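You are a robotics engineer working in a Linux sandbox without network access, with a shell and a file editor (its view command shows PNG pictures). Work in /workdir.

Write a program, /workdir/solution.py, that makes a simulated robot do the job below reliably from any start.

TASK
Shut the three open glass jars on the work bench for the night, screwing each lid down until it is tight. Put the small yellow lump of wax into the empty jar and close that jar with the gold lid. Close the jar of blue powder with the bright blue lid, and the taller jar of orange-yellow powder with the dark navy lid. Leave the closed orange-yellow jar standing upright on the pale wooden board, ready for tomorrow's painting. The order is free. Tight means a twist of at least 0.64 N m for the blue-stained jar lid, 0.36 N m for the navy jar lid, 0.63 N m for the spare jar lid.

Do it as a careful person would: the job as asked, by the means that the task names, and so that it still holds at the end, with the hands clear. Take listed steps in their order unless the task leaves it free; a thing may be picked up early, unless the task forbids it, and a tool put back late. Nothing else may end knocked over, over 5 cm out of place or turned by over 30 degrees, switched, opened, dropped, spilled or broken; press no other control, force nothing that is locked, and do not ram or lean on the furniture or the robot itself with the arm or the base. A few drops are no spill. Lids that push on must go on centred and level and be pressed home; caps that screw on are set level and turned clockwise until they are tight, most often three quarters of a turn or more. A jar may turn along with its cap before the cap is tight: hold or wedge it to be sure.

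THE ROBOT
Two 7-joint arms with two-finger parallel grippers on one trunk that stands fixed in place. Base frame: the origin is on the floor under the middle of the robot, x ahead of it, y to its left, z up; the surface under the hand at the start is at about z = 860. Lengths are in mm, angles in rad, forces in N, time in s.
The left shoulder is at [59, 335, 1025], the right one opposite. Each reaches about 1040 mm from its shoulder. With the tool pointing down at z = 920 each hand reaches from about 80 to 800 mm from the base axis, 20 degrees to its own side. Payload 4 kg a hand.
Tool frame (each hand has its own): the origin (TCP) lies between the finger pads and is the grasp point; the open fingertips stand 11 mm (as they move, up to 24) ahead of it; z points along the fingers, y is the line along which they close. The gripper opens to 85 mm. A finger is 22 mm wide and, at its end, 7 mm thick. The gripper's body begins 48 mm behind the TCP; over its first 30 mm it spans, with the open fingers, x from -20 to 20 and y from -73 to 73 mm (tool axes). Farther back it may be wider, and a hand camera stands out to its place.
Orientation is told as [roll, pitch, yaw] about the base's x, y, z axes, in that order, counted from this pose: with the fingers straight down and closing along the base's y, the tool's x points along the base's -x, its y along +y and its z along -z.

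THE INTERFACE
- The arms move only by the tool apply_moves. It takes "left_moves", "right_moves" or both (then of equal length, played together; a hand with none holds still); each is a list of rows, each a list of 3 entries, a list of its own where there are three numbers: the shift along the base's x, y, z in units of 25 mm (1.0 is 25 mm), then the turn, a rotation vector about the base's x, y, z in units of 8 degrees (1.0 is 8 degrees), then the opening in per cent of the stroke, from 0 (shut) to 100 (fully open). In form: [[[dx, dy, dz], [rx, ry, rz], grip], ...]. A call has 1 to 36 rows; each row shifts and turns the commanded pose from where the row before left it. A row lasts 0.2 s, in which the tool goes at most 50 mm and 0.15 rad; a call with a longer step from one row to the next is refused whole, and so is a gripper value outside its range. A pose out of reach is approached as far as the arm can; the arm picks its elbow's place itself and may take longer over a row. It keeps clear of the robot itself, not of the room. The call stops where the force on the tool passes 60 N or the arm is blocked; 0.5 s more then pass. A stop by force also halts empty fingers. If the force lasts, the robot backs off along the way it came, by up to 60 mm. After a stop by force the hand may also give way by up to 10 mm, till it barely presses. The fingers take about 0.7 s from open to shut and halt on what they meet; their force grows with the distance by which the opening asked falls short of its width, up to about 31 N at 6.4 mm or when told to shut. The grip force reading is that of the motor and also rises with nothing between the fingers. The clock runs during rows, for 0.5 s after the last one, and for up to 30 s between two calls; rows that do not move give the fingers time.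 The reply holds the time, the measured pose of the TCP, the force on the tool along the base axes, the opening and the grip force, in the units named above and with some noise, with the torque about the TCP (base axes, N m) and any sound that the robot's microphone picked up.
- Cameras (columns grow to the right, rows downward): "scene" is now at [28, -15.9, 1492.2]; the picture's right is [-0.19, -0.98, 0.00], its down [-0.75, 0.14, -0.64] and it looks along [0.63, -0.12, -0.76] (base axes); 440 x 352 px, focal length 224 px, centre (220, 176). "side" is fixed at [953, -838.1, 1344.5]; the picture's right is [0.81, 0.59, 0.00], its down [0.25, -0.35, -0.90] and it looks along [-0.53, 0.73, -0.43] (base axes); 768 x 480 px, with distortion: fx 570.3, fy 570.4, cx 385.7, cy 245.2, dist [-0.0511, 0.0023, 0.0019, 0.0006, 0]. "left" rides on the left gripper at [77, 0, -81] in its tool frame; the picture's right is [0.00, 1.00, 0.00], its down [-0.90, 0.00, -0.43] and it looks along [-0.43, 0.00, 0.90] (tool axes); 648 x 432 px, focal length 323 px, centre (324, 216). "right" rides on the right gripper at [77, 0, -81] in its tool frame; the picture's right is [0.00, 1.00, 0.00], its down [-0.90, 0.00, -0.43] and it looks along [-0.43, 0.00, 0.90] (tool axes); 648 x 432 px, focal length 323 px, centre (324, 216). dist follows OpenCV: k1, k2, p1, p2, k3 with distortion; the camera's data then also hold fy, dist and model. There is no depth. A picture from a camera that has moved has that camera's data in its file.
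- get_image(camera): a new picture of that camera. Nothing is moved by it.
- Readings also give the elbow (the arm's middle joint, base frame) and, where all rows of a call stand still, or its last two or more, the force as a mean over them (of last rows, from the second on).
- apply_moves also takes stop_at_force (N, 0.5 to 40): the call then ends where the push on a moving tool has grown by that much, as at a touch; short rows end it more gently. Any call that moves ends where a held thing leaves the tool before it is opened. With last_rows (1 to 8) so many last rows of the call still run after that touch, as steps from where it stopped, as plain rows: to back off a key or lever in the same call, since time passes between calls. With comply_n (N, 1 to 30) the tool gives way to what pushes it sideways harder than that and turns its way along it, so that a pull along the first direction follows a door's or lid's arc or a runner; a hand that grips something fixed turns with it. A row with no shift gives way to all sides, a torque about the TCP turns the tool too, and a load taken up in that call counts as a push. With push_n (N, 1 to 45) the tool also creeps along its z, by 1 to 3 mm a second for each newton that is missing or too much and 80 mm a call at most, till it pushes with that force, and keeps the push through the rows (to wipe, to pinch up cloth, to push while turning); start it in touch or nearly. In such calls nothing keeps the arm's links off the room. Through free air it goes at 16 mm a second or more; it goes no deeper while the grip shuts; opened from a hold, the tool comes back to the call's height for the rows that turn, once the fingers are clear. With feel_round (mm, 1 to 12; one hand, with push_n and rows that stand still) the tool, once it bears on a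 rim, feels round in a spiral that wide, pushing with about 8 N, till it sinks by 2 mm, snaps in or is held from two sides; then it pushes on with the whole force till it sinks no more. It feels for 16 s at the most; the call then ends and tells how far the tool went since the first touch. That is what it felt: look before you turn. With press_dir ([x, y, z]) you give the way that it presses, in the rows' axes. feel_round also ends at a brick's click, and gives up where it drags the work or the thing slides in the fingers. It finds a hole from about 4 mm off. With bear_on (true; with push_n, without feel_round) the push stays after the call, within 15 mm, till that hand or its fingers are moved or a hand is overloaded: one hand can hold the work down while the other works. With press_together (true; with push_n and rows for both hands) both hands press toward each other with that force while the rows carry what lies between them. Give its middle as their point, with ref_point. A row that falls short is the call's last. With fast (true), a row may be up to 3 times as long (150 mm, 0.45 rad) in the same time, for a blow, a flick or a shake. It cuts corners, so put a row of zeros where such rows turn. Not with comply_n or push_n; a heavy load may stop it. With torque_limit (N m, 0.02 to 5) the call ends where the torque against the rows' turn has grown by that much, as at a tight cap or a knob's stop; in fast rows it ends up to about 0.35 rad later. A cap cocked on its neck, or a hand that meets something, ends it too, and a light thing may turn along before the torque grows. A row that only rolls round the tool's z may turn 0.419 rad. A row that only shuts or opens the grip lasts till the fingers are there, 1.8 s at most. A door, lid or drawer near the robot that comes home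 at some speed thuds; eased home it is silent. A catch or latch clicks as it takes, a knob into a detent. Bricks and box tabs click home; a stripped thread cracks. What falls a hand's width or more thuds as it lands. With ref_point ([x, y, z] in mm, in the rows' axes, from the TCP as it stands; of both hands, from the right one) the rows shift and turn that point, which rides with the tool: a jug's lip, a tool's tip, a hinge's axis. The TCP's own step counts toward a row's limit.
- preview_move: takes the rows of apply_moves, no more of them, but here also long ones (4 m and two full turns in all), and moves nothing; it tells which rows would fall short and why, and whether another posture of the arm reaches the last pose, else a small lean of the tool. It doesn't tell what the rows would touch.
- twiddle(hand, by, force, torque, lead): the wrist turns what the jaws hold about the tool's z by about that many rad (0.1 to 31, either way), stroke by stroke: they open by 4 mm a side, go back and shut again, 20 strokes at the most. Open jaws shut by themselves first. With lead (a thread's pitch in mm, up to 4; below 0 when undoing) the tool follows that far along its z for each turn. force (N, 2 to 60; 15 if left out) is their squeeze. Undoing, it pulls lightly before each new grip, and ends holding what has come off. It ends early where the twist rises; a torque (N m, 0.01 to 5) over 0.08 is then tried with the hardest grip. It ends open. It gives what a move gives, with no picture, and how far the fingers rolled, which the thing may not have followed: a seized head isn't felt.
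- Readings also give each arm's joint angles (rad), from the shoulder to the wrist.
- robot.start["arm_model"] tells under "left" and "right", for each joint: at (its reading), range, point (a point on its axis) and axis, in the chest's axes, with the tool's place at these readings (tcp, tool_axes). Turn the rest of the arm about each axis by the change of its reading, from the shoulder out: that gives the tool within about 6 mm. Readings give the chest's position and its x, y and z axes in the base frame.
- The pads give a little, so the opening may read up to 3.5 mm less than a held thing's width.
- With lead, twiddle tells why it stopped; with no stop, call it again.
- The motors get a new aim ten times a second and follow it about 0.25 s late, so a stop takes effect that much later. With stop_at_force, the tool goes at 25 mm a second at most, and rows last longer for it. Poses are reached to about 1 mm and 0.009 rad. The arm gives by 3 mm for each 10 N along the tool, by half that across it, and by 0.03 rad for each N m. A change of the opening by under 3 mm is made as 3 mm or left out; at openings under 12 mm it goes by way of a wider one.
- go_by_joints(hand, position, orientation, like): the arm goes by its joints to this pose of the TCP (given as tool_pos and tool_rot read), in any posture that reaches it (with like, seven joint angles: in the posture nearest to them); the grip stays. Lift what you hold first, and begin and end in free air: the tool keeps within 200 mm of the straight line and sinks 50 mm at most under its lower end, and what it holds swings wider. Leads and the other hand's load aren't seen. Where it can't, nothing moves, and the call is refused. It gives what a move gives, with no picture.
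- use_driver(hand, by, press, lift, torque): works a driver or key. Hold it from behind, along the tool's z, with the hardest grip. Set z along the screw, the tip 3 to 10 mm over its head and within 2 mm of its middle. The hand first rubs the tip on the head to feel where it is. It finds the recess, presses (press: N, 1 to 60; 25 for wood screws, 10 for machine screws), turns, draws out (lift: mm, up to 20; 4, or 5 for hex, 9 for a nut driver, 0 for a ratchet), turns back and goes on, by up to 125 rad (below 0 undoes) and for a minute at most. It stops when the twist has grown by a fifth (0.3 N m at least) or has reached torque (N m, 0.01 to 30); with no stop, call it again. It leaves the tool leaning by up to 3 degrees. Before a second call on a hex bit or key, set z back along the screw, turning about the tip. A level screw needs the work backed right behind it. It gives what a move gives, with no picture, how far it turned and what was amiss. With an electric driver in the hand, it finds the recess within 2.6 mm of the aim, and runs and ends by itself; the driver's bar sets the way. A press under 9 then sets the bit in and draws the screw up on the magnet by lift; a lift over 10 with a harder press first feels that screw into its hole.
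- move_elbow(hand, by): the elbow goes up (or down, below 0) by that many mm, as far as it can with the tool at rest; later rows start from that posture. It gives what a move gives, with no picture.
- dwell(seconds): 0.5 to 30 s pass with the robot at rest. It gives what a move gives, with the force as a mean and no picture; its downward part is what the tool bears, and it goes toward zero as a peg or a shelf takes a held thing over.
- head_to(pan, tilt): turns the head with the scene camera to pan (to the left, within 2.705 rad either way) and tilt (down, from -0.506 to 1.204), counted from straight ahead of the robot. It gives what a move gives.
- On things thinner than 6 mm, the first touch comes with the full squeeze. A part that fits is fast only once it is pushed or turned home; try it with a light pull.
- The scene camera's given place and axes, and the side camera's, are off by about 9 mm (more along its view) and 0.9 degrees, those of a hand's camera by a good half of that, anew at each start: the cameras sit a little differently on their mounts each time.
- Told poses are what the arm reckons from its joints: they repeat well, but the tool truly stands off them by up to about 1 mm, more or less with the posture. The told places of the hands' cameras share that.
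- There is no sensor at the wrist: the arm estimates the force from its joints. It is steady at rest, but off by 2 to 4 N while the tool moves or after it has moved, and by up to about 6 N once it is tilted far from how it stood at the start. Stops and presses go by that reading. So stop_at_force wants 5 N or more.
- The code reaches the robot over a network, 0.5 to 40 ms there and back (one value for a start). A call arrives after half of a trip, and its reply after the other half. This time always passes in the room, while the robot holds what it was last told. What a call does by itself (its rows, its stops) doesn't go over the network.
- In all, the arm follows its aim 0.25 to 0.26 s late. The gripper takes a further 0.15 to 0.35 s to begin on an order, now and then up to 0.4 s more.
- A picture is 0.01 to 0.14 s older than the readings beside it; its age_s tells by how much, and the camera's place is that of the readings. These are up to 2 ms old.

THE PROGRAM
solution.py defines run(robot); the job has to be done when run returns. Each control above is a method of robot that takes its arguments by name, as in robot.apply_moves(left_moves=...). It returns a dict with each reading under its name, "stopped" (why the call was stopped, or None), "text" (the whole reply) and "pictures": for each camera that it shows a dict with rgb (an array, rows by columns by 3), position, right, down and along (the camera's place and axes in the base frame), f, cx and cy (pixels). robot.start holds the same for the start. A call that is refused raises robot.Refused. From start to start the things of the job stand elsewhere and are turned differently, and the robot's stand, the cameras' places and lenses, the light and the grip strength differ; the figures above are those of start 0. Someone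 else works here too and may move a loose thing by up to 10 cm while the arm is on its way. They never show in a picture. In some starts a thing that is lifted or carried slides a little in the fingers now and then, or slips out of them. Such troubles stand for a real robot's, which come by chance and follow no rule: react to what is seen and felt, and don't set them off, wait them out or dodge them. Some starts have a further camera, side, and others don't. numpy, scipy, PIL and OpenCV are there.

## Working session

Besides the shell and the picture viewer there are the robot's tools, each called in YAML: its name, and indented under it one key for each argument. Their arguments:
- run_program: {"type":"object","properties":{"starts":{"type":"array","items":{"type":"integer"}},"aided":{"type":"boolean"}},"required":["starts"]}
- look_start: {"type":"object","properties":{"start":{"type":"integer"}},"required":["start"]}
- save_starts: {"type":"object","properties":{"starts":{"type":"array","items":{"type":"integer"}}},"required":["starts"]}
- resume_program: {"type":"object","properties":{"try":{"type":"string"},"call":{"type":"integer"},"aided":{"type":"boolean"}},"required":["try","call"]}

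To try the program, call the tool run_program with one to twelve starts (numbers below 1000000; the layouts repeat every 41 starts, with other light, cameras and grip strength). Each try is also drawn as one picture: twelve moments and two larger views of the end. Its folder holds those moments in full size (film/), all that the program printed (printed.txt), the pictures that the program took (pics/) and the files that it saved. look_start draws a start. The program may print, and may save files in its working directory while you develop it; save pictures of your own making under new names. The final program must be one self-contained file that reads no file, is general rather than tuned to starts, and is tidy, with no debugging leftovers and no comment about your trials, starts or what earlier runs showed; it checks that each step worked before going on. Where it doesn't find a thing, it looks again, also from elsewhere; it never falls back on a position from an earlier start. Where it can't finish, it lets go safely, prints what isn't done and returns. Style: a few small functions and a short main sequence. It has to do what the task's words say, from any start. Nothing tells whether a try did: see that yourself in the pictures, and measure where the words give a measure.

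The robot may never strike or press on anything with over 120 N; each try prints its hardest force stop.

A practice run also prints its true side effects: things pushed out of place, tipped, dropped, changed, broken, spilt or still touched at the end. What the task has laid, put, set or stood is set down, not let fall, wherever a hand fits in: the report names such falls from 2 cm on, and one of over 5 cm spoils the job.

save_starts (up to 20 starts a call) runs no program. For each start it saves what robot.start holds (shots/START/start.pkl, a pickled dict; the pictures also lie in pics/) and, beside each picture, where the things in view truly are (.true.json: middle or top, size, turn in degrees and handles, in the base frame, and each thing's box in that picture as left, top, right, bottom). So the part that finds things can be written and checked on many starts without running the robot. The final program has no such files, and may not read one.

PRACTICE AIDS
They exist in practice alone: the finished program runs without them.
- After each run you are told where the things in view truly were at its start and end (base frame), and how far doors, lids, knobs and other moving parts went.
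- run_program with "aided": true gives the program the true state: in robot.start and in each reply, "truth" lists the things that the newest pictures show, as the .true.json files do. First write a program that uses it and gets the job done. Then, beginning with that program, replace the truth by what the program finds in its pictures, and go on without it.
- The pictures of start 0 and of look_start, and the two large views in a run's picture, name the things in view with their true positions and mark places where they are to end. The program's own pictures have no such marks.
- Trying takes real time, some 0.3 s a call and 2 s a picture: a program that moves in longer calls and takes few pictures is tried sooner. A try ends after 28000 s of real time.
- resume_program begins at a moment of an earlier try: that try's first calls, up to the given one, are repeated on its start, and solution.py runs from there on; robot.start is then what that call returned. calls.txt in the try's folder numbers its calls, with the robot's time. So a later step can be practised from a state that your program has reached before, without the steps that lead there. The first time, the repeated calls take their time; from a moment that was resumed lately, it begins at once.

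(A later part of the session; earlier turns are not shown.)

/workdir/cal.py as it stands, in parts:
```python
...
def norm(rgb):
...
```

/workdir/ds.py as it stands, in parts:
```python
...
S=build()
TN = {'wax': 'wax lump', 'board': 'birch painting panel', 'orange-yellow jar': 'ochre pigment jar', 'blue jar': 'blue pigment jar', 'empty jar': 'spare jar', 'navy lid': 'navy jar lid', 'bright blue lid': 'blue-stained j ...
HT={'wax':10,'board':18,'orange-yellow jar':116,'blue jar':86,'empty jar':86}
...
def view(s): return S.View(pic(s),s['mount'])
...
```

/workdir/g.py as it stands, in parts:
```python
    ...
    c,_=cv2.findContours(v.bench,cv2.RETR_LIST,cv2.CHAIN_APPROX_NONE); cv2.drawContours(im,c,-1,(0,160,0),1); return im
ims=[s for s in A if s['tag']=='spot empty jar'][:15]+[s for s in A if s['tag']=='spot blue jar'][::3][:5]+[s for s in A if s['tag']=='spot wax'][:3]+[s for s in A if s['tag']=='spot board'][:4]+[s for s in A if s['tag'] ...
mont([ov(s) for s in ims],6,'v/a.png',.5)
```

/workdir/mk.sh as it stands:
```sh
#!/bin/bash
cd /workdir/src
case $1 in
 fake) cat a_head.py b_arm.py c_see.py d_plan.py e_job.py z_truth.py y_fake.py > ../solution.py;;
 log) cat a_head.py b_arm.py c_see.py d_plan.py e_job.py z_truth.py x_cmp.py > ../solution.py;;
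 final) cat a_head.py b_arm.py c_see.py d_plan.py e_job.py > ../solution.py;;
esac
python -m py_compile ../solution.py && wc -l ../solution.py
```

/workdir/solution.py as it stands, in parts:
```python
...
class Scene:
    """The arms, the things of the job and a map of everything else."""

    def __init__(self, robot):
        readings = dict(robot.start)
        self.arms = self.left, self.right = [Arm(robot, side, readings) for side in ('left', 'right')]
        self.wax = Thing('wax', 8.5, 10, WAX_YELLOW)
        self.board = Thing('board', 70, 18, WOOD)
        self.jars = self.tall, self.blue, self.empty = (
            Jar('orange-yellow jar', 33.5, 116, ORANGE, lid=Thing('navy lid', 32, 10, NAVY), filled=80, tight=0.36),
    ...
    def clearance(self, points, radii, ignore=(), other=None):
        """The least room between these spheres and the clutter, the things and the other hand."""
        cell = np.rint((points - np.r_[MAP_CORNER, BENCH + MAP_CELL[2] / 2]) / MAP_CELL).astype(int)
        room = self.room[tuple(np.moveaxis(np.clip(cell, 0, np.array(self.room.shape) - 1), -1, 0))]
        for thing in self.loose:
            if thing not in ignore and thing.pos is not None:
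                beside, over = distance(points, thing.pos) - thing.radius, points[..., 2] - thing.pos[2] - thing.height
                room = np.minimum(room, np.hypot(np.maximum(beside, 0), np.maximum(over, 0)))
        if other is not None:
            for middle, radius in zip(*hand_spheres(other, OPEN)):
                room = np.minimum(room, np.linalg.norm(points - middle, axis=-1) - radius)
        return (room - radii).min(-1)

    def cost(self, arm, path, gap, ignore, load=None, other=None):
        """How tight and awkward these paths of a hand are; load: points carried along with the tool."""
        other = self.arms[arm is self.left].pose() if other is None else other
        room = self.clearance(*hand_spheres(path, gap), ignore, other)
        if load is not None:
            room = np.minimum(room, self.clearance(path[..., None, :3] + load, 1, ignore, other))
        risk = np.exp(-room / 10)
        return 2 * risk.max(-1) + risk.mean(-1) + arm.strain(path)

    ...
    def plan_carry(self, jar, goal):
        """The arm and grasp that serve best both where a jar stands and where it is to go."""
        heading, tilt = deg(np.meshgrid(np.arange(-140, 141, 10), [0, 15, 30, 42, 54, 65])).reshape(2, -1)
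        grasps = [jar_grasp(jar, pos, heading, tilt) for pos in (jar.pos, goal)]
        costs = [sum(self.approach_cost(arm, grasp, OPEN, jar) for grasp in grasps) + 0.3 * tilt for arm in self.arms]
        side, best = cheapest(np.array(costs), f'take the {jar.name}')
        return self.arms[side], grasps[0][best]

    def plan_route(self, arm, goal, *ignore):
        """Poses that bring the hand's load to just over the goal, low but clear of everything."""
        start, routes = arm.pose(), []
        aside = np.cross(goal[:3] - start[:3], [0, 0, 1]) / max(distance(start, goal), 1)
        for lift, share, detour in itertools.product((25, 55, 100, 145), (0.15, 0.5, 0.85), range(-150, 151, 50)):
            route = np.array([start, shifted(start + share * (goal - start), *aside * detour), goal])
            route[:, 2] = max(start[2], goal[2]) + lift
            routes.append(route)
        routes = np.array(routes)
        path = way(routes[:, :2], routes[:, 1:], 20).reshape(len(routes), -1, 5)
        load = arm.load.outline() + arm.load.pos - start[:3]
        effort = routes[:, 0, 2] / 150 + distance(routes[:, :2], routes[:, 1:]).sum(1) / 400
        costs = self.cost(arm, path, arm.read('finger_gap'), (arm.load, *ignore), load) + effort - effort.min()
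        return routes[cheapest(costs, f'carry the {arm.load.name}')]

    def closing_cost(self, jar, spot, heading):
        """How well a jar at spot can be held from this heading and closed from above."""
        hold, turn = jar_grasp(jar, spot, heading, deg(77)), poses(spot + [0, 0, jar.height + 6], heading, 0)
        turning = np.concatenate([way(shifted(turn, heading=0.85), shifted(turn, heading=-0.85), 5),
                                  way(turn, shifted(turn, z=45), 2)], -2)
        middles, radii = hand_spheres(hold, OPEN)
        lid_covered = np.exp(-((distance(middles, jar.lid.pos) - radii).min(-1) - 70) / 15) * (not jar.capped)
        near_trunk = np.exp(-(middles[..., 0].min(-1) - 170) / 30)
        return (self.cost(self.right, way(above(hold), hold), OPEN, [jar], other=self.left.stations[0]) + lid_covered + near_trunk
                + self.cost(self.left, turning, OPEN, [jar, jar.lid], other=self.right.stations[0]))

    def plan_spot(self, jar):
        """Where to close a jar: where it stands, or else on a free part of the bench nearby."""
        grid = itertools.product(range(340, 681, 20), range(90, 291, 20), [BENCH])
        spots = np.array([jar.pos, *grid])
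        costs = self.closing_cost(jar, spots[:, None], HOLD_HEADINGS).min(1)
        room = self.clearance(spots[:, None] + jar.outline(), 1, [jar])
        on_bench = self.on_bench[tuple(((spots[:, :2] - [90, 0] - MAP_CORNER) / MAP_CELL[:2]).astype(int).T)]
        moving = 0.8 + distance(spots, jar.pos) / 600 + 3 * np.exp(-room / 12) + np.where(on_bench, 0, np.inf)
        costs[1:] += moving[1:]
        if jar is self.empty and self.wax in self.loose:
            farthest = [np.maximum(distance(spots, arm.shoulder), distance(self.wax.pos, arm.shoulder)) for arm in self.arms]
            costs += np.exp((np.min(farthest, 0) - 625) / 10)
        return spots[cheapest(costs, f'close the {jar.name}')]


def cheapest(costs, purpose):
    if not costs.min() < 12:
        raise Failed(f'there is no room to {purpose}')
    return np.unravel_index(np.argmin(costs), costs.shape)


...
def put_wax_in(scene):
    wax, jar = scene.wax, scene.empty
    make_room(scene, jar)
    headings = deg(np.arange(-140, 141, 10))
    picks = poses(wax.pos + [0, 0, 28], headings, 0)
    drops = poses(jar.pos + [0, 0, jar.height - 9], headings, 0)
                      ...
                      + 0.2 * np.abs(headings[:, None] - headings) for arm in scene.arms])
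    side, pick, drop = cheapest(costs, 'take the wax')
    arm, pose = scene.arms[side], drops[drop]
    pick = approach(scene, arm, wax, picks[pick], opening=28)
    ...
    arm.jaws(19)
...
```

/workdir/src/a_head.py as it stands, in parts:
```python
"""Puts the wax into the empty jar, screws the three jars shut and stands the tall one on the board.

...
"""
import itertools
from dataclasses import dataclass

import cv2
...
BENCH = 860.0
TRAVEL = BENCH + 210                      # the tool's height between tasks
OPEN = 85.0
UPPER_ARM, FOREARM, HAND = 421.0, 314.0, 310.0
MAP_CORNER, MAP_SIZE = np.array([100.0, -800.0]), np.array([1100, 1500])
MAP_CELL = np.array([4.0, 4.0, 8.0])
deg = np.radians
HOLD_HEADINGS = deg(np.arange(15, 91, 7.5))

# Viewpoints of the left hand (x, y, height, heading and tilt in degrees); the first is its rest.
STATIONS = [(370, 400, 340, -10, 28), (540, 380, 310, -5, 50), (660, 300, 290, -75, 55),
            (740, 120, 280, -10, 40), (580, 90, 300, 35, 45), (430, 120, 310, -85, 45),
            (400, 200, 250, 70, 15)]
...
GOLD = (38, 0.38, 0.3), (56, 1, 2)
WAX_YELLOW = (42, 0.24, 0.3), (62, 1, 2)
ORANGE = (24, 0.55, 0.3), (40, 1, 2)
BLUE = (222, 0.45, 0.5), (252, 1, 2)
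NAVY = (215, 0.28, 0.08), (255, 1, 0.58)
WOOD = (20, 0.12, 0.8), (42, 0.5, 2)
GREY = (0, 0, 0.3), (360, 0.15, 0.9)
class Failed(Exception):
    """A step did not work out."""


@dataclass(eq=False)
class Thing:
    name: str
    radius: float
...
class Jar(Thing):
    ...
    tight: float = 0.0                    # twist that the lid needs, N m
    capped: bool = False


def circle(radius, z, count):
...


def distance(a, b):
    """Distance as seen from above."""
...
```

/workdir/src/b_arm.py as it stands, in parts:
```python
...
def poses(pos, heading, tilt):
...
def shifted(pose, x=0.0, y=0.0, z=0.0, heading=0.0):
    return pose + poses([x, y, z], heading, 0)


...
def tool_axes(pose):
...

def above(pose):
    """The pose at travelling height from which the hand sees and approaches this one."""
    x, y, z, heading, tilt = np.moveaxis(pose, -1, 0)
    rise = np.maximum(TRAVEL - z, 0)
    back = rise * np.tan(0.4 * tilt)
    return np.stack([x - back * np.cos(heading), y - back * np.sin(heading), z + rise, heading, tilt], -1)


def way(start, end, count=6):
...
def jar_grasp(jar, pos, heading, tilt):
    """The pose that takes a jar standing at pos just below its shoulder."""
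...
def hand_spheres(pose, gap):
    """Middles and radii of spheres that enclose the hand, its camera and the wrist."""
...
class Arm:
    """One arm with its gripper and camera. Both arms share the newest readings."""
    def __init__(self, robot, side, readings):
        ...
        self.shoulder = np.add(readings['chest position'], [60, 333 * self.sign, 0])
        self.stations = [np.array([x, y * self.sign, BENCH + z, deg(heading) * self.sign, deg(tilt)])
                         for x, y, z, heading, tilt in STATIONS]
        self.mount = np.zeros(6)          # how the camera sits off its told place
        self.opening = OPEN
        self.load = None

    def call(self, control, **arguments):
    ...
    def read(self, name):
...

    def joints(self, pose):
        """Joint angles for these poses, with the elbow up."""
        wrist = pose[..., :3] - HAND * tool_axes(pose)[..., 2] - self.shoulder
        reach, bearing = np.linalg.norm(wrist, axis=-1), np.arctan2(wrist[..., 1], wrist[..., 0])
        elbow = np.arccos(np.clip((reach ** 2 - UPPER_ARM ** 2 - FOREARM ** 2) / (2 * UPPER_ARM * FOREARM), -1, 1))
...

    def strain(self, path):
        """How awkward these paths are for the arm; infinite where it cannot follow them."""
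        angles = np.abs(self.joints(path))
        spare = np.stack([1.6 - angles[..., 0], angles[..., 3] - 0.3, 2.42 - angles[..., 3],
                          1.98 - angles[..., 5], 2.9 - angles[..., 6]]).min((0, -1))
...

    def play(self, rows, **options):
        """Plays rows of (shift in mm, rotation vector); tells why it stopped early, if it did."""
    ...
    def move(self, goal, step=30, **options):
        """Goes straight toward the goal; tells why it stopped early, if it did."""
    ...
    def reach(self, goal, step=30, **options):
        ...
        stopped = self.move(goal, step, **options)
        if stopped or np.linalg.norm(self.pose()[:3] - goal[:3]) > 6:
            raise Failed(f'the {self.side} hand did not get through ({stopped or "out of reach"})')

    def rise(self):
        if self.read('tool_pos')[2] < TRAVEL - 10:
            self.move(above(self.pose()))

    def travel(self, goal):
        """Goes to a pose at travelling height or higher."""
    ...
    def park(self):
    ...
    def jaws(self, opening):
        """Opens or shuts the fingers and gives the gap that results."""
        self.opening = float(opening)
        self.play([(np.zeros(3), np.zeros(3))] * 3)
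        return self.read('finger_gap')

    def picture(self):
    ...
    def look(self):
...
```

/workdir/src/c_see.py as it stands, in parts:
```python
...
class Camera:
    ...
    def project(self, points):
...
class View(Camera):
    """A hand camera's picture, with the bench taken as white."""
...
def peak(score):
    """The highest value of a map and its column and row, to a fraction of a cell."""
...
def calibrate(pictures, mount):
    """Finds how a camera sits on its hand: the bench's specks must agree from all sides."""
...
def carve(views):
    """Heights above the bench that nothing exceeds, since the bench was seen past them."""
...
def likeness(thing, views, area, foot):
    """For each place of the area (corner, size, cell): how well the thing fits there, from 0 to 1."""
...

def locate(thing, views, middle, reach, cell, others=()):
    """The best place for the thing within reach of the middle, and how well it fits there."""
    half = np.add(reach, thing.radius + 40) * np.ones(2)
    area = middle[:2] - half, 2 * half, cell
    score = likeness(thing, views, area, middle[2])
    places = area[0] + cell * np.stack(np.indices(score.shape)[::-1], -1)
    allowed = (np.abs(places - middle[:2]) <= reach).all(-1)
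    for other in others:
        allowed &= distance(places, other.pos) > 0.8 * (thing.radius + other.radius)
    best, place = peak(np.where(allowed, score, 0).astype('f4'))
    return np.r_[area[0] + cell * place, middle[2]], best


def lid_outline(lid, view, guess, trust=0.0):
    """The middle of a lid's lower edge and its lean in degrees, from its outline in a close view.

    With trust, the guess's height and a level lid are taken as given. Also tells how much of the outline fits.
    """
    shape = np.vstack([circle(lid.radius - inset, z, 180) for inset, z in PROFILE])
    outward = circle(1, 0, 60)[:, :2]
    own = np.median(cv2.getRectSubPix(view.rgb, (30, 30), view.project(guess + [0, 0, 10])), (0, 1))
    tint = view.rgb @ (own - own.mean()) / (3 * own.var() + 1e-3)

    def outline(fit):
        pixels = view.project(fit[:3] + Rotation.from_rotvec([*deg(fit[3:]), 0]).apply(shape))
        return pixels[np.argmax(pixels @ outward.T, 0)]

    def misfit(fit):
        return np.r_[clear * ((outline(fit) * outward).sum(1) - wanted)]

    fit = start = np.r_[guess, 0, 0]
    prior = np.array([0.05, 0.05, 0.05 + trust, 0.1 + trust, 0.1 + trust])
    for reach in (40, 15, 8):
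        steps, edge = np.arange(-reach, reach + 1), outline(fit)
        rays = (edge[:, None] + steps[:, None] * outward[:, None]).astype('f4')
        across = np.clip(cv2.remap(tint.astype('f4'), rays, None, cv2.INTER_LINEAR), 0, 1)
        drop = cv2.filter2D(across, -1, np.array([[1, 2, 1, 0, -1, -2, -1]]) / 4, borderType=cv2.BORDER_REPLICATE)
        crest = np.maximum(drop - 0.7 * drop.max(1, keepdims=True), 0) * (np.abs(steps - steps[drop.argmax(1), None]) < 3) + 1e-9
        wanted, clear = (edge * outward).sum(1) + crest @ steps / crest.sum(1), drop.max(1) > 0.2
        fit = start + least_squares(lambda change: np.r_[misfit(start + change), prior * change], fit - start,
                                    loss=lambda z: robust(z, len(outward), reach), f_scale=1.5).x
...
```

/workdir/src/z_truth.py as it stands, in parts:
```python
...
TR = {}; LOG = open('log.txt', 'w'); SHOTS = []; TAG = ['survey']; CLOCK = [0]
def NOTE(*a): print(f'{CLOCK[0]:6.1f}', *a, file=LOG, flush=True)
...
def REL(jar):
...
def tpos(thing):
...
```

View /workdir/v/m.png

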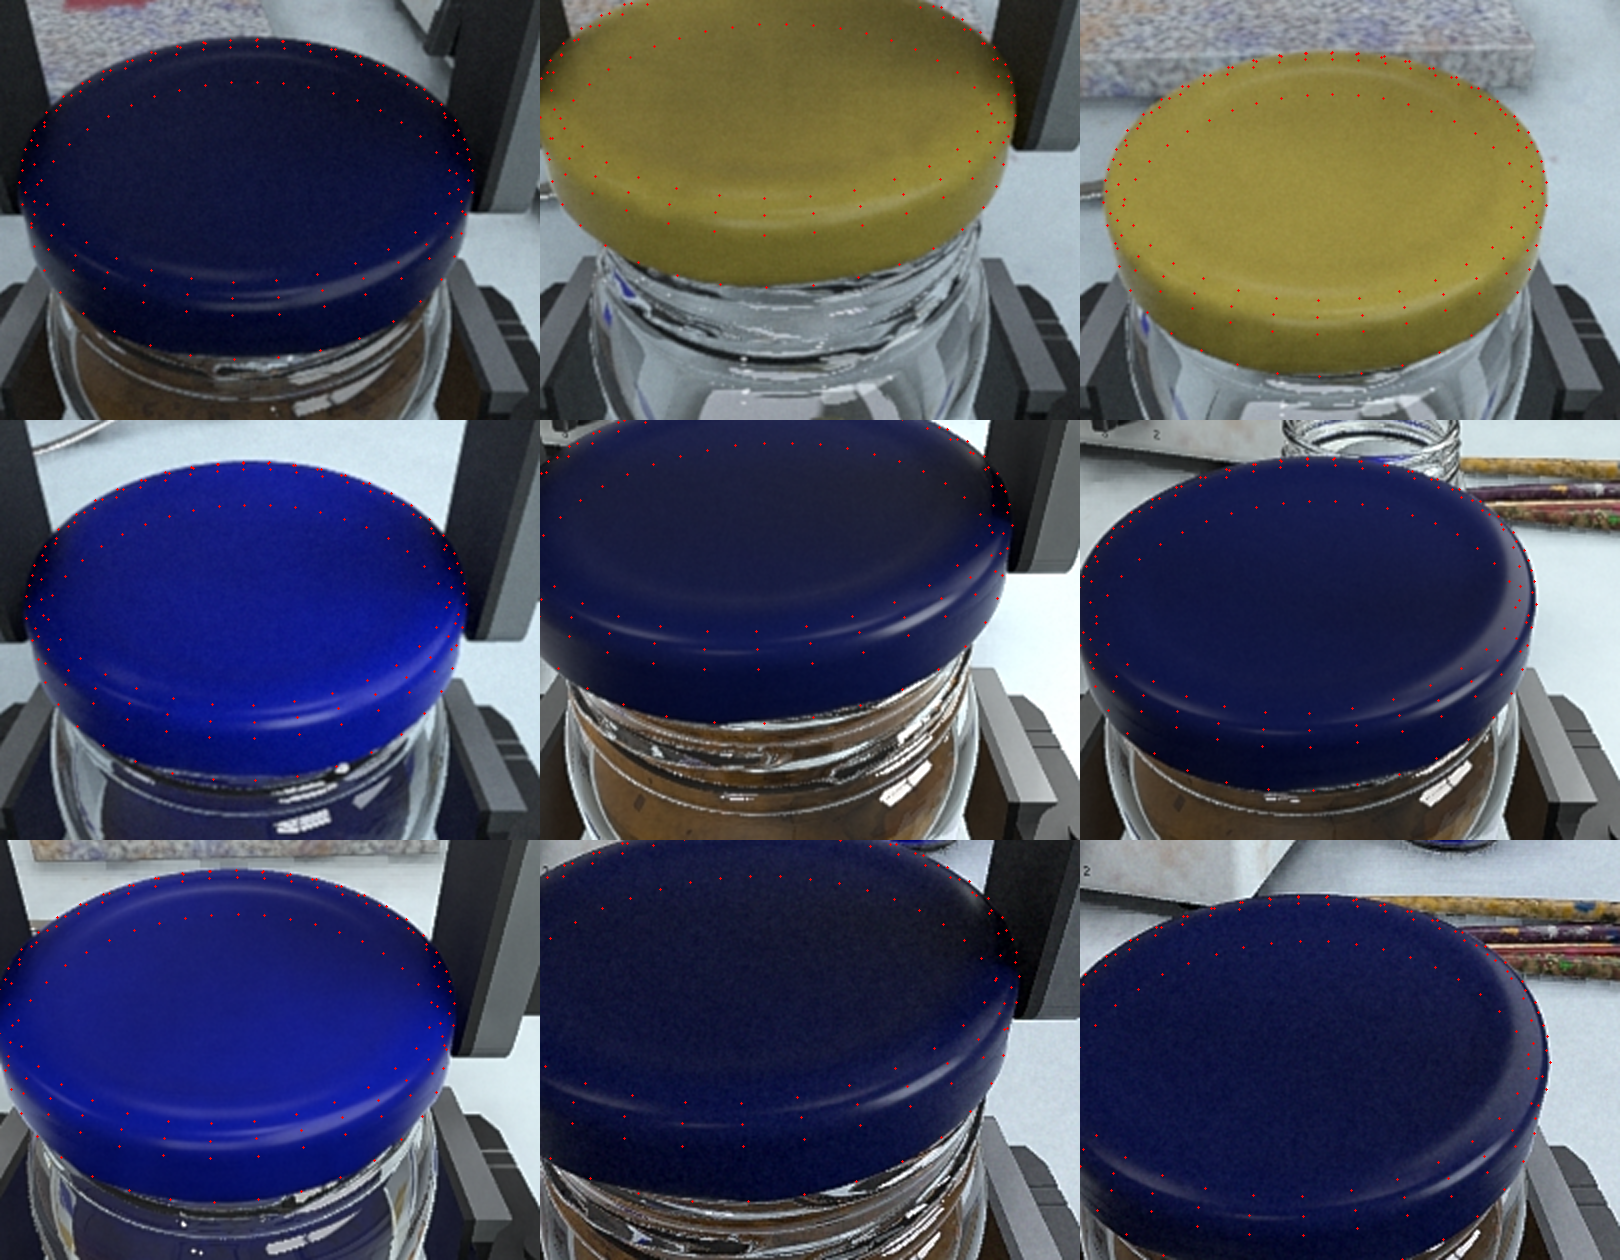

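```bash
cd /workdir && cp -r src src_old1 && python - <<'E'
def sub(path, pairs):
    s=open(path).read()
    for a,b in pairs:
        assert s.count(a)==1,(path,a,s.count(a))
        s=s.replace(a,b)
    open(path,'w').write(s)

sub('src/a_head.py',[
("import itertools\n","import itertools\nfrom contextlib import suppress\n"),
("OPEN = 85.0\nUPPER_ARM, FOREARM, HAND = 421.0, 314.0, 310.0\n",
 "NEAR = 70.0                               # height over a grasp from which the last look is taken\nOPEN = 85.0\nUPPER_ARM, FOREARM, HAND = 421.0, 314.0, 310.0\nREACH = 708.0                             # from shoulder to wrist, with the elbow still bent\nLID_GRASP, LID_SEAT = 19.5, 4.7           # a lid's lower edge lies this far under the tool, and under the rim\n"),
("HOLD_HEADINGS = deg(np.arange(15, 91, 7.5))\n","HEADINGS = deg(np.arange(-140, 141, 10))\nHOLD_HEADINGS, HOLD_TILT = deg(np.arange(15, 91, 7.5)), deg(77)\nSTROKE = 0.8                              # the turning hand swings this far to either side\nSTILL = np.zeros(3)\n"),
('''    """A step did not work out."""
''','''    """A step did not work out."""


class Moved(Failed):
    """A thing was found in another place."""
'''),
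("    capped: bool = False\n","    capped: bool = False\n    home: np.ndarray = None               # where it was first taken from\n"),
])

sub('src/b_arm.py',[
("    return pose + poses([x, y, z], heading, 0)\n","    return pose + np.stack(np.broadcast_arrays(x, y, z, heading, 0), -1)\n"),
('''def above(pose):
    """The pose at travelling height from which the hand sees and approaches this one."""
    x, y, z, heading, tilt = np.moveaxis(pose, -1, 0)
    rise = np.maximum(TRAVEL - z, 0)
    back = rise * np.tan(0.4 * tilt)
    return np.stack([x - back * np.cos(heading), y - back * np.sin(heading), z + rise, heading, tilt], -1)
''','''def drawn_back(pose, back, rise):
    return shifted(pose, -back * np.cos(pose[..., 3]), -back * np.sin(pose[..., 3]), rise)
'''),
("        self.load = None\n","        self.load = self.taken_at = None\n"),
('''    def joints(self, pose):
        """Joint angles for these poses, with the elbow up."""
        wrist = pose[..., :3] - HAND * tool_axes(pose)[..., 2] - self.shoulder
''','''    def wrist(self, pose):
        return pose[..., :3] - HAND * tool_axes(pose)[..., 2] - self.shoulder

    def in_reach(self, pose):
        """The pose, drawn in toward the shoulder where the arm would be stretched."""
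        x, y, z = np.moveaxis(self.wrist(pose), -1, 0)
        excess = np.maximum(1 - np.sqrt(np.maximum(REACH ** 2 - z ** 2, 0)) / np.hypot(x, y), 0)
        return shifted(pose, -excess * x, -excess * y)

    def above(self, pose, rise=None):
        """The pose, at travelling height or higher by rise, from which the hand approaches this one."""
        rise = np.maximum(TRAVEL - pose[..., 2], 0) if rise is None else rise
        return self.in_reach(drawn_back(pose, rise * np.tan(0.4 * pose[..., 4]), rise))

    def way_down(self, pose):
        near = self.above(pose, NEAR)
        return np.concatenate([way(self.above(pose), near, 3), way(near, pose, 4)], -2)

    def joints(self, pose):
        """Joint angles for these poses, with the elbow up."""
        wrist = self.wrist(pose)
'''),
("angles[..., 3] - 0.3,","angles[..., 3] - 0.42,"),
("goal[:3]) > 6:","goal[:3]) > 10:"),
('''        if self.read('tool_pos')[2] < TRAVEL - 10:
            self.move(above(self.pose()))
''','''        if self.pose()[2] < TRAVEL - NEAR - 10:
            self.move(self.above(self.pose(), NEAR))
        if self.pose()[2] < TRAVEL - 10:
            self.move(self.above(self.pose()))
'''),
("        self.play([(np.zeros(3), np.zeros(3))] * 3)\n","        self.play([(STILL, STILL)] * 3)\n"),
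])

s=open('src/c_see.py').read()
i=s.index('def locate')
s=s[:i]+'''def locate(thing, views, middle, reach, cell, others=()):
    """The best place for the thing within reach of the middle, and how well it fits there."""
    half = np.add(reach, thing.radius + 60) * np.ones(2)
    area = middle[:2] - half, 2 * half, cell
    score = likeness(thing, views, area, middle[2])
    places = area[0] + cell * np.stack(np.indices(score.shape)[::-1], -1)
    allowed = (np.abs(places - middle[:2]) <= reach).all(-1)
    for other in others:
        allowed &= distance(places, other.pos) > 0.8 * (thing.radius + other.radius)
    if thing.pos is not None:
        score = score * np.where(distance(places, thing.pos) < 10, 1, 0.85)
    best, place = peak(np.where(allowed, score, 0).astype('f4'))
    return np.r_[area[0] + cell * place, middle[2]], best


def edge_offsets(image, pixels, outward, reach):
    """How far outward of each pixel the image drops most, and whether it drops clearly."""
    steps = np.arange(-reach, reach + 1)
    rays = (pixels[:, None] + steps[:, None] * outward[:, None]).astype('f4')
    drop = cv2.filter2D(cv2.remap(image, rays, None, cv2.INTER_LINEAR), -1,
                        np.array([[1, 2, 1, 0, -1, -2, -1]]) / 4, borderType=cv2.BORDER_REPLICATE)
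    near = np.abs(steps - steps[drop.argmax(1), None]) < 3
    crest = near * np.maximum(drop - 0.7 * drop.max(1, keepdims=True), 1e-6)
    return crest @ steps / crest.sum(1), drop.max(1) > 0.2


def lid_outline(lid, view, guess):
    """From a close view: the middle of a lid's lower edge, its lean, and how much of its outline fits."""
    profile = (0.3, 0.1), (0.3, 7.5), (1.1, 9.3), (2.8, 9.9)
    shape = np.vstack([circle(lid.radius - inset, z, 180) for inset, z in profile])
    outward = circle(1, 0, 60)[:, :2]
    own = np.median(cv2.getRectSubPix(view.rgb, (30, 30), view.project(guess + [0, 0, lid.height])), (0, 1))
    tint = np.clip(view.rgb @ (own - own.mean()) / (3 * own.var() + 1e-3), 0, 1).astype('f4')

    def outline(fit):
        pixels = view.project(guess + fit[:3] + Rotation.from_rotvec([*deg(fit[3:]), 0]).apply(shape))
        return pixels[np.argmax(pixels @ outward.T, 0)]

    def misfit(fit):
        return np.r_[clear * (((outline(fit) - edge) * outward).sum(1) - offset), 0.07 * fit]

    fit = np.zeros(5)
    for reach, loss in ((40, 'soft_l1'), (15, 'cauchy'), (8, 'cauchy')):
        edge = outline(fit)
        offset, clear = edge_offsets(tint, edge, outward, reach)
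        fit = least_squares(misfit, fit, loss=loss, f_scale=1.5).x
    return guess + fit[:3], deg(fit[3:]), np.mean(clear & (np.abs(misfit(fit)[:len(outward)]) < 2.5))


'''
open('src/c_see.py','w').write(s)
E
cat > src/d_plan.py <<'E'
# ---------------------------------------------------------------- the bench, and ways across it

class Scene:
    """The arms, the things of the job and a map of everything else."""

    def __init__(self, robot):
        readings = dict(robot.start)
        self.arms = self.left, self.right = [Arm(robot, side, readings) for side in ('left', 'right')]
        self.wax = Thing('wax', 8.5, 10, WAX_YELLOW)
        self.board = Thing('board', 86, 18, WOOD)
        self.jars = self.tall, self.blue, self.empty = (
            Jar('orange-yellow jar', 33.5, 116, ORANGE, lid=Thing('navy lid', 32, 10, NAVY), filled=80, tight=0.36),
            Jar('blue jar', 33.5, 86, BLUE, lid=Thing('bright blue lid', 31, 10, BLUE), filled=35, tight=0.64),
            Jar('empty jar', 33.5, 86, GREY, lid=Thing('gold lid', 31, 10, GOLD), tight=0.63))
        self.loose = [self.board, *self.jars, *(jar.lid for jar in self.jars), self.wax]
        self.swings = itertools.cycle([0, 0.3, -0.3])
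        self.room = self.on_bench = None

    def other(self, arm):
        return self.right if arm is self.left else self.left

    def survey(self):
        """Looks the bench over, each time from other angles, finds the things and maps the rest."""
        views, swing = [], next(self.swings)
        self.right.park()
        for arm in self.arms:
            pictures = []
            for station in shifted(arm.stations, heading=swing):
                with suppress(arm.robot.Refused):
                    arm.travel(station)
                pictures.append(arm.picture())
            arm.park()
            arm.mount = calibrate(pictures, arm.mount)
            views += [View(picture, arm.mount) for picture in pictures]
        heights, self.on_bench = carve(views)
        cells = MAP_CORNER + MAP_CELL[:2] * np.stack(np.indices(heights.shape), -1)
        for count, thing in enumerate(self.loose):
            thing.pos = self.find(thing, views, self.loose[:count])
            if thing.pos is not None:
                heights[distance(cells, thing.pos) < thing.radius + 12] = 0
        free = heights[..., None] <= np.arange(0, 280, MAP_CELL[2])
        self.room = distance_transform_edt(free, sampling=MAP_CELL).astype('f4') - MAP_CELL[0] / 2

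    def beside(self, thing, others):
        """Those of the others that cannot stand in one place with the thing."""
        return [other for other in others if other is not thing and other.pos is not None
                and self.board not in (thing, other) and {thing, other} != {self.wax, self.empty}]

    def find(self, thing, views, found):
        """Where on the whole bench a thing stands, if it is seen."""
        middle = np.r_[MAP_CORNER + MAP_SIZE / 2, BENCH if thing.pos is None else thing.pos[2]]
        pos, fit = locate(thing, views, middle, MAP_SIZE / 2 - 100, 1.5, self.beside(thing, found))
        return pos if fit > 0.35 else None

    def spot(self, thing, arm, least=0.45):
        """Looks for a thing from where the hand is; gives how far off its noted place it stood."""
        pos, fit = locate(thing, [arm.look()], thing.pos, 130, 1, self.beside(thing, self.loose))
        if fit < least:
            raise Failed(f'the {thing.name} is not to be seen')
        shift, thing.pos = pos - thing.pos, pos
        return shift

    def lid_pose(self, lid, guess):
        """The middle and lean of a lid over the held jar, as the holding hand sees it."""
        middle, lean, agree = lid_outline(lid, self.right.look(), guess)
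        if agree < 0.55:
            raise Failed(f'the {lid.name} is not over its jar')
        return middle, lean

    def rim(self, jar):
        """Where exactly the held jar stands, as the holding hand sees it."""
        pos, fit = locate(jar, [self.right.look()], jar.pos, 12, 0.25)
        if fit < 0.45 or distance(pos, jar.pos) > 7:
            raise Failed(f'the {jar.name} is not held squarely')
        return pos

    def clearance(self, points, radii, ignore=(), other=None):
        """The least room between these spheres and the clutter, the things and the other hand."""
        cell = np.rint((points - np.r_[MAP_CORNER, BENCH + MAP_CELL[2] / 2]) / MAP_CELL).astype(int)
        room = self.room[tuple(np.moveaxis(np.clip(cell, 0, np.array(self.room.shape) - 1), -1, 0))]
        for thing in self.loose:
            if thing not in ignore and thing.pos is not None:
                beside, over = distance(points, thing.pos) - thing.radius, points[..., 2] - thing.pos[2] - thing.height
                room = np.minimum(room, np.hypot(np.maximum(beside, 0), np.maximum(over, 0)))
        if other is not None:
            for middle, radius in zip(*hand_spheres(other.pose() if other.load else other.stations[0], OPEN)):
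                room = np.minimum(room, np.linalg.norm(points - middle, axis=-1) - radius)
        return (room - radii).min(-1)

    def cost(self, arm, path, gap, ignore=(), load=None):
        """How tight and awkward these paths of a hand are; load: points carried along with the tool."""
        room = self.clearance(*hand_spheres(path, gap), ignore, self.other(arm))
        if load is not None:
            room = np.minimum(room, self.clearance(path[..., None, :3] + load, 1, ignore, self.other(arm)))
        risk = np.exp(-room / 10)
        return 2 * risk.max(-1) + risk.mean(-1) + arm.strain(path)

    def approach_cost(self, arm, pose, gap, *ignore):
        return self.cost(arm, arm.way_down(pose), gap, ignore)

    def plan_view(self, arm, thing):
        """A pose from which the hand's camera has the thing in the middle of its picture."""
        views = drawn_back(poses(thing.pos, HEADINGS, deg(40)), 105, TRAVEL - BENCH + 40)
        return views[cheapest(self.cost(arm, views[:, None], OPEN) + 0.1 * np.abs(HEADINGS), f'see the {thing.name}')]

    def plan_carry(self, jar, goal):
        """The arm and grasp that serve best both where a jar stands and where it is to go."""
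        heading, tilt = (grid.ravel() for grid in np.meshgrid(HEADINGS, deg([0, 15, 30, 42, 54, 65, 74])))
        grasps = [jar_grasp(jar, pos, heading, tilt) for pos in (jar.pos, goal)]
        costs = [sum(self.approach_cost(arm, grasp, OPEN, jar) for grasp in grasps) + 0.3 * tilt for arm in self.arms]
        side, best = cheapest(np.array(costs), f'take the {jar.name}')
        return self.arms[side], grasps[0][best]

    def plan_wax(self):
        """The arm that is to move the wax, with its poses at the wax and in the jar's mouth."""
        heading, tilt = (grid.ravel() for grid in np.meshgrid(HEADINGS, deg([0, 15])))
        picks = drawn_back(poses(self.wax.pos, heading, tilt), 20 * np.sin(tilt), 29)
        drops = poses(self.empty.pos + [0, 0, self.empty.height - 9], HEADINGS, 0)
        costs = [(self.approach_cost(arm, picks, 30, self.wax) + 4 * tilt)[:, None] + 0.2 * np.abs(heading[:, None] - HEADINGS)
                 + self.approach_cost(arm, drops, 20, self.empty) for arm in self.arms]
        side, pick, drop = cheapest(np.array(costs), 'take the wax')
        return self.arms[side], picks[pick], drops[drop]

    def plan_route(self, arm, goal, *ignore):
        """Poses that bring the hand's load to just over the goal, low but clear of everything."""
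        start, routes = arm.pose(), []
        aside = np.cross(goal[:3] - start[:3], [0, 0, 1]) / max(distance(start, goal), 1)
        for lift, share, detour in itertools.product((25, 40, 60, 100, 145), (0.15, 0.5, 0.85), range(-150, 151, 50)):
            route = np.array([start, shifted(start + share * (goal - start), *aside * detour), goal])
            route[:, 2] = start[2] + lift
            route[1:, 2] = max(start[2] + lift, goal[2] + 25)
            routes.append(arm.in_reach(route))
        routes = np.array(routes)
        path = way(routes[:, :2], routes[:, 1:], 20).reshape(len(routes), -1, 5)
        load = arm.load.outline() + arm.load.pos - start[:3]
        effort = path[..., 2].mean(1) / 120 + distance(routes[:, :2], routes[:, 1:]).sum(1) / 400
        costs = self.cost(arm, path, arm.read('finger_gap'), (arm.load, *ignore), load) + effort - effort.min()
        return routes[cheapest(costs, f'carry the {arm.load.name}')]

    def closing_cost(self, jar, spot, heading):
        """How well a jar at spot can be held from this heading and closed from above."""
        hold, turn = jar_grasp(jar, spot, heading, HOLD_TILT), poses(spot + [0, 0, jar.height + 6], heading, 0)
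        turning = np.concatenate([way(shifted(turn, heading=STROKE), shifted(turn, heading=-STROKE), 5),
                                  way(turn, shifted(turn, z=40), 2)], -2)
        middles, radii = hand_spheres(hold, OPEN)
        lid_covered = 0 if jar.capped else np.exp(-((distance(middles, jar.lid.pos) - radii).min(-1) - 70) / 15)
        near_trunk = np.exp(-(middles[..., 0].min(-1) - 170) / 30)
        return (self.approach_cost(self.right, hold, OPEN, jar) + lid_covered + near_trunk
                + self.cost(self.left, turning, OPEN, [jar, jar.lid]))

    def plan_spot(self, jar):
        """Where to close a jar: where it stands, or else on a free part of the bench nearby."""
        grid = itertools.product(range(340, 681, 20), range(90, 291, 20), [BENCH])
        spots = np.array([jar.pos, *grid])
        costs = self.closing_cost(jar, spots[:, None], HOLD_HEADINGS).min(1)
        room = self.clearance(spots[:, None] + jar.outline(), 1, [jar])
        on_bench = self.on_bench[tuple(((spots[:, :2] - [90, 0] - MAP_CORNER) / MAP_CELL[:2]).astype(int).T)]
        moving = 0.8 + distance(spots, jar.pos) / 600 + 3 * np.exp(-room / 12) + np.where(on_bench, 0, np.inf)
        costs[1:] += moving[1:]
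        if jar is self.empty and self.wax in self.loose:
            farthest = [np.maximum(distance(spots, arm.shoulder), distance(self.wax.pos, arm.shoulder) - 70) for arm in self.arms]
            costs += np.exp((np.min(farthest, 0) - 630) / 10)
        return spots[cheapest(costs, f'close the {jar.name}')]


def cheapest(costs, purpose):
    if not costs.min() < 12:
        raise Failed(f'there is no room to {purpose}')
    return np.unravel_index(np.argmin(costs), costs.shape)


E
python - <<'E'
s=open('/workdir/src/b_arm.py').read()
a='''        self.stations = [np.array([x, y * self.sign, BENCH + z, deg(heading) * self.sign, deg(tilt)])
                         for x, y, z, heading, tilt in STATIONS]
'''
b='''        self.stations = np.array([[x, y * self.sign, BENCH + z, deg(heading) * self.sign, deg(tilt)]
                                  for x, y, z, heading, tilt in STATIONS])
'''
assert a in s
open('/workdir/src/b_arm.py','w').write(s.replace(a,b))
E
cat > src/e_job.py <<'E'
# ---------------------------------------------------------------- taking and setting down

def need(*things):
    for thing in things:
        if thing.pos is None:
            raise Failed(f'the {thing.name} was not found')


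def approach(scene, arm, thing, pose, opening=OPEN):
    """Brings the open fingers to the pose, checking on the way that the thing is still there."""
    if scene.other(arm).load is None:
        scene.other(arm).park()
    planned = thing.pos
    arm.travel(arm.above(pose))
    for last in (False, True):
        if last:
            arm.reach(arm.above(pose, NEAR))
        pose = shifted(pose, *scene.spot(thing, arm))
        if distance(thing.pos, planned) > 15:
            raise Moved(f'the {thing.name} has been moved')
    if opening != arm.opening:
        arm.jaws(opening)
    arm.reach(pose, step=5, stop_at_force=10)
    return pose


def grip(arm, thing, narrowest, widest):
    if not narrowest < arm.jaws(0) < widest:
        raise Failed(f'the fingers missed the {thing.name}')
    arm.load, arm.taken_at = thing, arm.pose()


def carry(arm, *waypoints):
    """Moves the hand's load along and checks that it is still held."""
    thing, width = arm.load, arm.read('finger_gap')
    for pose in waypoints:
        before = arm.pose()
        try:
            arm.reach(pose, step=22)
        finally:
            thing.pos = thing.pos + (arm.pose() - before)[:3]
        if arm.read('finger_gap') < 0.6 * width:
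            arm.load = None
            raise Failed(f'the {thing.name} slipped out of the fingers')


def bring(scene, arm, goal, *ignore):
    """Carries the hand's load to just over the goal."""
    carry(arm, *scene.plan_route(arm, goal, *ignore), shifted(goal, z=20))


def let_go(arm):
    arm.load = None
    if arm.opening != OPEN:
        arm.jaws(OPEN)
    arm.rise()


def set_down(scene, arm):
    """Lowers the hand's load until the bench or the board bears it, and lets go."""
    thing = arm.load
    arm.move(shifted(arm.pose(), z=BENCH - thing.pos[2] - 8), step=3, stop_at_force=6)
    on_board = scene.board.pos is not None and distance(thing.pos, scene.board.pos) < 65
    thing.pos = np.r_[thing.pos[:2], BENCH + on_board * scene.board.height]
    let_go(arm)


def free_hands(scene):
    """Puts back whatever the hands hold and takes them out of the way."""
    for arm in scene.arms:
        with suppress(Failed, arm.robot.Refused):
            if arm.load is not None and distance(arm.pose(), arm.taken_at) > 10:
                bring(scene, arm, arm.taken_at)
        with suppress(Failed, arm.robot.Refused):
            if arm.load is not None:
                set_down(scene, arm)
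            let_go(arm)
            arm.park()


def move_jar(scene, jar, goal):
    arm, pose = scene.plan_carry(jar, goal)
    pose = approach(scene, arm, jar, pose)
    grip(arm, jar, 64, 70)
    if jar.home is None:
        jar.home = jar.pos
    bring(scene, arm, shifted(pose, *(goal - jar.pos)))
    if goal[2] > BENCH:
        HOVER(scene, arm)
    set_down(scene, arm)
    scene.spot(jar, arm)


def make_room(scene, jar):
    """Has the jar stand where both hands can work on it."""
    spot = scene.plan_spot(jar)
    if distance(spot, jar.pos) > 5:
        move_jar(scene, jar, spot)


# ---------------------------------------------------------------- closing a jar

def hold(scene, jar):
    """Holds the jar on the bench with the right hand; gives the hand's heading."""
    make_room(scene, jar)
    heading = HOLD_HEADINGS[cheapest(scene.closing_cost(jar, jar.pos, HOLD_HEADINGS), f'hold the {jar.name}')]
    approach(scene, scene.right, jar, jar_grasp(jar, jar.pos, heading, HOLD_TILT))
    grip(scene.right, jar, 64, 70)
    jar.pos = scene.rim(jar)
    return heading


def take_lid(scene, lid, heading):
    left, picks = scene.left, poses(lid.pos + [0, 0, LID_GRASP], HEADINGS, 0)
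    costs = scene.approach_cost(left, picks, OPEN, lid) + 0.2 * np.abs(HEADINGS - heading)
    left.move(approach(scene, left, lid, picks[cheapest(costs, f'take the {lid.name}')]))
    grip(left, lid, 2 * lid.radius - 3.5, 2 * lid.radius + 2)


def line_up(scene, lid, target):
    """Steers the held lid until the holding hand sees it level, with its lower edge at the target."""
    for _ in range(4):
        lid.pos, lean = scene.lid_pose(lid, lid.pos)
        askew = np.linalg.norm(lean) > deg(2.5)
        if distance(lid.pos, target) < 0.5 and not askew:
            return
        rows = [((target - lid.pos) / 3, np.r_[-lean * askew, 0] / 3)] * 3
        scene.left.play(rows, ref_point=(lid.pos - scene.left.pose()[:3]).tolist())
        lid.pos = target


def sits_on(scene, jar):
    """Whether the lid is down on the jar's neck, centred and level."""
    seat = jar.pos + [0, 0, jar.height - LID_SEAT]
    jar.lid.pos, lean = scene.lid_pose(jar.lid, seat)
    return jar.lid.pos[2] < seat[2] + 1.8 and distance(jar.lid.pos, seat) < 4 and np.linalg.norm(lean) < deg(2.5)


def set_lid_on(scene, jar, heading):
    """Sets the held lid on the held jar and starts it on its thread."""
    left, lid = scene.left, jar.lid
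    seat = jar.pos + [0, 0, jar.height - LID_SEAT]
    bring(scene, left, poses(seat + [0, 0, LID_GRASP - 5], heading, 0) + [0, 0, 5, 0, 0])
    turns = np.linspace(0, 1, 25)
    spiral = np.diff(np.r_[2.5 * turns * np.exp(4j * np.pi * turns), 0])
    for _ in range(3):
        lid.pos = scene.lid_pose(lid, lid.pos)[0]
        left.play([([0, 0, (seat[2] + 9 - lid.pos[2]) / 2], STILL)] * 2, stop_at_force=10)
        lid.pos[2] = seat[2] + 9
        line_up(scene, lid, seat + [0, 0, 9])
        left.play([([0, 0, -1.5], STILL)] * 10, stop_at_force=6)
        if not sits_on(scene, jar):
            left.play([([step.real, step.imag, 0], STILL) for step in spiral], push_n=6)
            if not sits_on(scene, jar):
                left.play([([0, 0, 7], STILL)] * 2)
                lid.pos[2] += 14
                continue
        left.load, jar.capped = None, True
        scene.loose.remove(lid)
        left.play([(STILL, [0, 0, -STROKE / 10])] * 10, push_n=5)
        return
    raise Failed(f'the {lid.name} does not go on')


def twist(scene):
    return (scene.left.read('torque')[2] - scene.right.read('torque')[2]) / 2


def turn_lid(scene, jar, start):
    """Takes the lid anew and turns it clockwise for one stroke; tells whether it came tight."""
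    left = scene.left
    left.jaws(2 * jar.lid.radius + 12)
    left.reach(start)
    left.reach(start)
    slack, excess = twist(scene), 0
    if not 2 * jar.lid.radius - 3.5 < left.jaws(0) < 2 * jar.lid.radius + 2:
        raise Failed(f'the fingers missed the {jar.lid.name}')
    left.play([(STILL, [0, 0, -0.05])] * 11, torque_limit=0.4)
    while excess < 0.35 and left.pose()[3] > start[3] - 2 * STROKE:
        if left.play([(STILL, [0, 0, -0.04])] + [(STILL, STILL)] * 2):
            raise Failed(f'the hand was stopped on the {jar.lid.name}')
        excess = max(0, excess + twist(scene) - slack - jar.tight - 0.03)
    return excess >= 0.35


def close(scene, jar):
    need(jar, *[jar.lid] * (not jar.capped))
    left, heading = scene.left, hold(scene, jar)
    if jar.capped:
        over = poses(jar.pos + [0, 0, jar.height + 40], heading, 0)
        left.travel(left.above(over))
        left.reach(over)
    else:
        take_lid(scene, jar.lid, heading)
        set_lid_on(scene, jar, heading)
    start = poses(np.r_[left.pose()[:2], jar.pos[2] + jar.height + 7], heading + STROKE, 0)
    tight = any(turn_lid(scene, jar, start) for _ in range(3))
    left.jaws(OPEN)
    left.reach(shifted(left.pose(), z=35))
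    if not (sits_on(scene, jar) and tight):
        raise Failed(f'the {jar.lid.name} is not screwed down')
    left.park()
    let_go(scene.right)
    scene.spot(jar, scene.right)


# ---------------------------------------------------------------- the job

def put_wax_in(scene):
    wax, jar = scene.wax, scene.empty
    need(wax, jar, jar.lid)
    if distance(wax.pos, jar.pos) > jar.radius:
        make_room(scene, jar)
        arm, pick, drop = scene.plan_wax()
        pick = approach(scene, arm, wax, pick, opening=28)
        arm.move(shifted(pick, z=-12), step=1.5, stop_at_force=5)
        arm.move(shifted(arm.pose(), z=0.8))
        arm.jaws(19)
        arm.jaws(13)
        grip(arm, wax, 10, 21)
        bring(scene, arm, drawn_back(drop, 60, 60))
        drop = shifted(drop, *scene.spot(jar, arm))
        carry(arm, shifted(drop, z=50), shifted(drop, z=36))
        arm.move(drop, step=3, stop_at_force=6)
        arm.load, wax.pos = None, jar.pos + [0, 0, 6]
        arm.jaws(arm.read('finger_gap') + 4)
        arm.jaws(10)
        arm.reach(shifted(drop, z=45), step=10)
        arm.jaws(OPEN)
        arm.reach(arm.in_reach(drawn_back(drop, 70, 70)))
        scene.spot(wax, arm)
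    if distance(wax.pos, jar.pos) > jar.radius:
        raise Failed('the wax is not in the jar')
    scene.loose.remove(wax)


def put_back(scene, jar):
    need(jar)
    if jar.home is not None and distance(jar.pos, jar.home) > 20:
        move_jar(scene, jar, jar.home)


def on_board(scene, jar):
    """Looks at the board and tells whether the jar stands on it."""
    scene.left.park()
    scene.right.travel(scene.plan_view(scene.right, scene.board))
    scene.spot(scene.board, scene.right, least=0.3)
    if jar.pos[2] > BENCH:
        scene.spot(jar, scene.right)
    return jar.pos[2] > BENCH and distance(jar.pos, scene.board.pos) < 30


def put_on_board(scene, jar):
    need(jar, scene.board)
    if not on_board(scene, jar):
        move_jar(scene, jar, scene.board.pos + [0, 0, scene.board.height])
        if not on_board(scene, jar):
            raise Moved(f'the {jar.name} is not well on the board')


def attempt(scene, task, step, *arguments):
    """Runs a step; after a failure it frees the hands, looks the bench over and starts the step anew."""
    look_again = scene.room is None
    for _ in range(4):
        try:
            if look_again:
                scene.survey()
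            step(scene, *arguments)
            return True
        except (Failed, scene.left.robot.Refused) as trouble:
            print(f'While trying to {task}: {trouble}.')
            free_hands(scene)
            look_again = not isinstance(trouble, Moved)
    print(f'Not done: {task}.')
    return False


def run(robot):
    scene = Scene(robot)
    tall, blue, empty = scene.jars
    attempt(scene, 'close the orange-yellow jar', close, tall)
    attempt(scene, 'stand the orange-yellow jar on the board', put_on_board, tall)
    if attempt(scene, 'put the wax into the empty jar', put_wax_in):
        attempt(scene, 'close the jar with the wax', close, empty)
    else:
        print('Not done: close the jar with the wax.')
    attempt(scene, 'put the jar with the wax back', put_back, empty)
    attempt(scene, 'close the blue jar', close, blue)
    attempt(scene, 'put the blue jar back', put_back, blue)
    attempt(scene, 'leave the orange-yellow jar on the board', put_on_board, tall)
    free_hands(scene)
E
cat > src/x_cmp.py <<'E'


_spot, _rim, _lid, _find, _survey, _locate, _outline, _twist = Scene.spot, Scene.rim, Scene.lid_pose, Scene.find, Scene.survey, locate, lid_outline, twist
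def err(thing, pos):
    return (pos - tpos(thing)).round(1).tolist() if TN[thing.name] in TR else ''
def locate(thing, views, *a):
    p, f = _locate(thing, views, *a); NOTE('  LOC', TAG[0], '|', thing.name, p.round(1).tolist(), 'fit', round(f, 2), 'err', err(thing, p)); return p, f
def lid_outline(lid, view, guess):
    p, l, a = _outline(lid, view, guess); j = [j for j in SC[0].jars if j.lid is lid][0]
    NOTE('  LID', lid.name, 'vs seat', (p - j.pos - [0, 0, j.height - LID_SEAT]).round(1).tolist(), 'lean', np.degrees(l).round(1).tolist(), 'agree', round(a, 2), 'err', err(lid, p), REL(j)); return p, l, a
def twist(scene):
    t = _twist(scene); NOTE('  TW', round(t, 2), REL(scene.right.load)); return t
SC = []
def survey(self): TAG[0] = 'survey'; SC[:] = [self]; _survey(self)
def spot(self, thing, arm, **k): TAG[0] = 'spot ' + thing.name + (' capped' if getattr(thing, 'capped', 0) else ''); return _spot(self, thing, arm, **k)
def rim(self, jar): TAG[0] = 'rim ' + jar.name; return _rim(self, jar)
def lid_pose(self, lid, guess): TAG[0] = 'lid ' + lid.name; return _lid(self, lid, guess)
def HOVER(scene, arm): TAG[0] = 'hover board'; locate(scene.board, [arm.look()], scene.board.pos, 130, 1)
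Scene.survey, Scene.spot, Scene.rim, Scene.lid_pose = survey, spot, rim, lid_pose
_print = print
def print(*a, **k):
    if 'file' not in k: _print(f'{CLOCK[0]:.0f}', *a); NOTE('PRINT', *a)
    else: _print(*a, **k)
E
./mk.sh log; python ev.py v runs/019_start{0,7,13,16}
```

```text
984 ../solution.py
019_start0 | board 0.56 e5.9 0.37@490,-446 | orange 0.81 e1.1 0.24 | blue j 0.63 e2.6 0.28 | empty  0.83 e0.8 0.40 | navy l 0.73 e0.8 0.37 | bright 0.85 e1.6 0.45 | gold l 0.59 e0.8 0.28 | wax 0.68 e0.3 0.40 2
019_start7 | board 0.68 e6.3 0.45@802,-320 | orange 0.82 e0.6 0.26 | blue j 0.71 e2.9 0.25 | empty  0.77 e0.8 0.32 | navy l 0.79 e0.4 0.40 | bright 0.90 e0.2 0.61 | gold l 0.62 e0.2 0.29 | wax 0.65 e0.1 0.40@865,60 2
019_start13 | board 0.73 e10.8 0.52@874,-466 | orange 0.72 e1.1 0.26 | blue j 0.69 e1.1 0.22 | empty  0.66 e1.4 0.36 | navy l 0.76 e0.9 0.38 | bright 0.78 e1.1 0.40 | gold l 0.78 e1.0 0.37 | wax 0.75 e1.5 0.50 2
019_start16 | board 0.67 e8.6 0.52@412,-353 | orange 0.86 e0.7 0.27 | blue j 0.78 e1.8 0.26 | empty  0.64 e0.6 0.34 | navy l 0.80 e1.0 0.37 | bright 0.65 e0.7 0.49@529,71 | gold l 0.86 e1.0 0.41 | wax 0.71 e1.6 0.45 2
```

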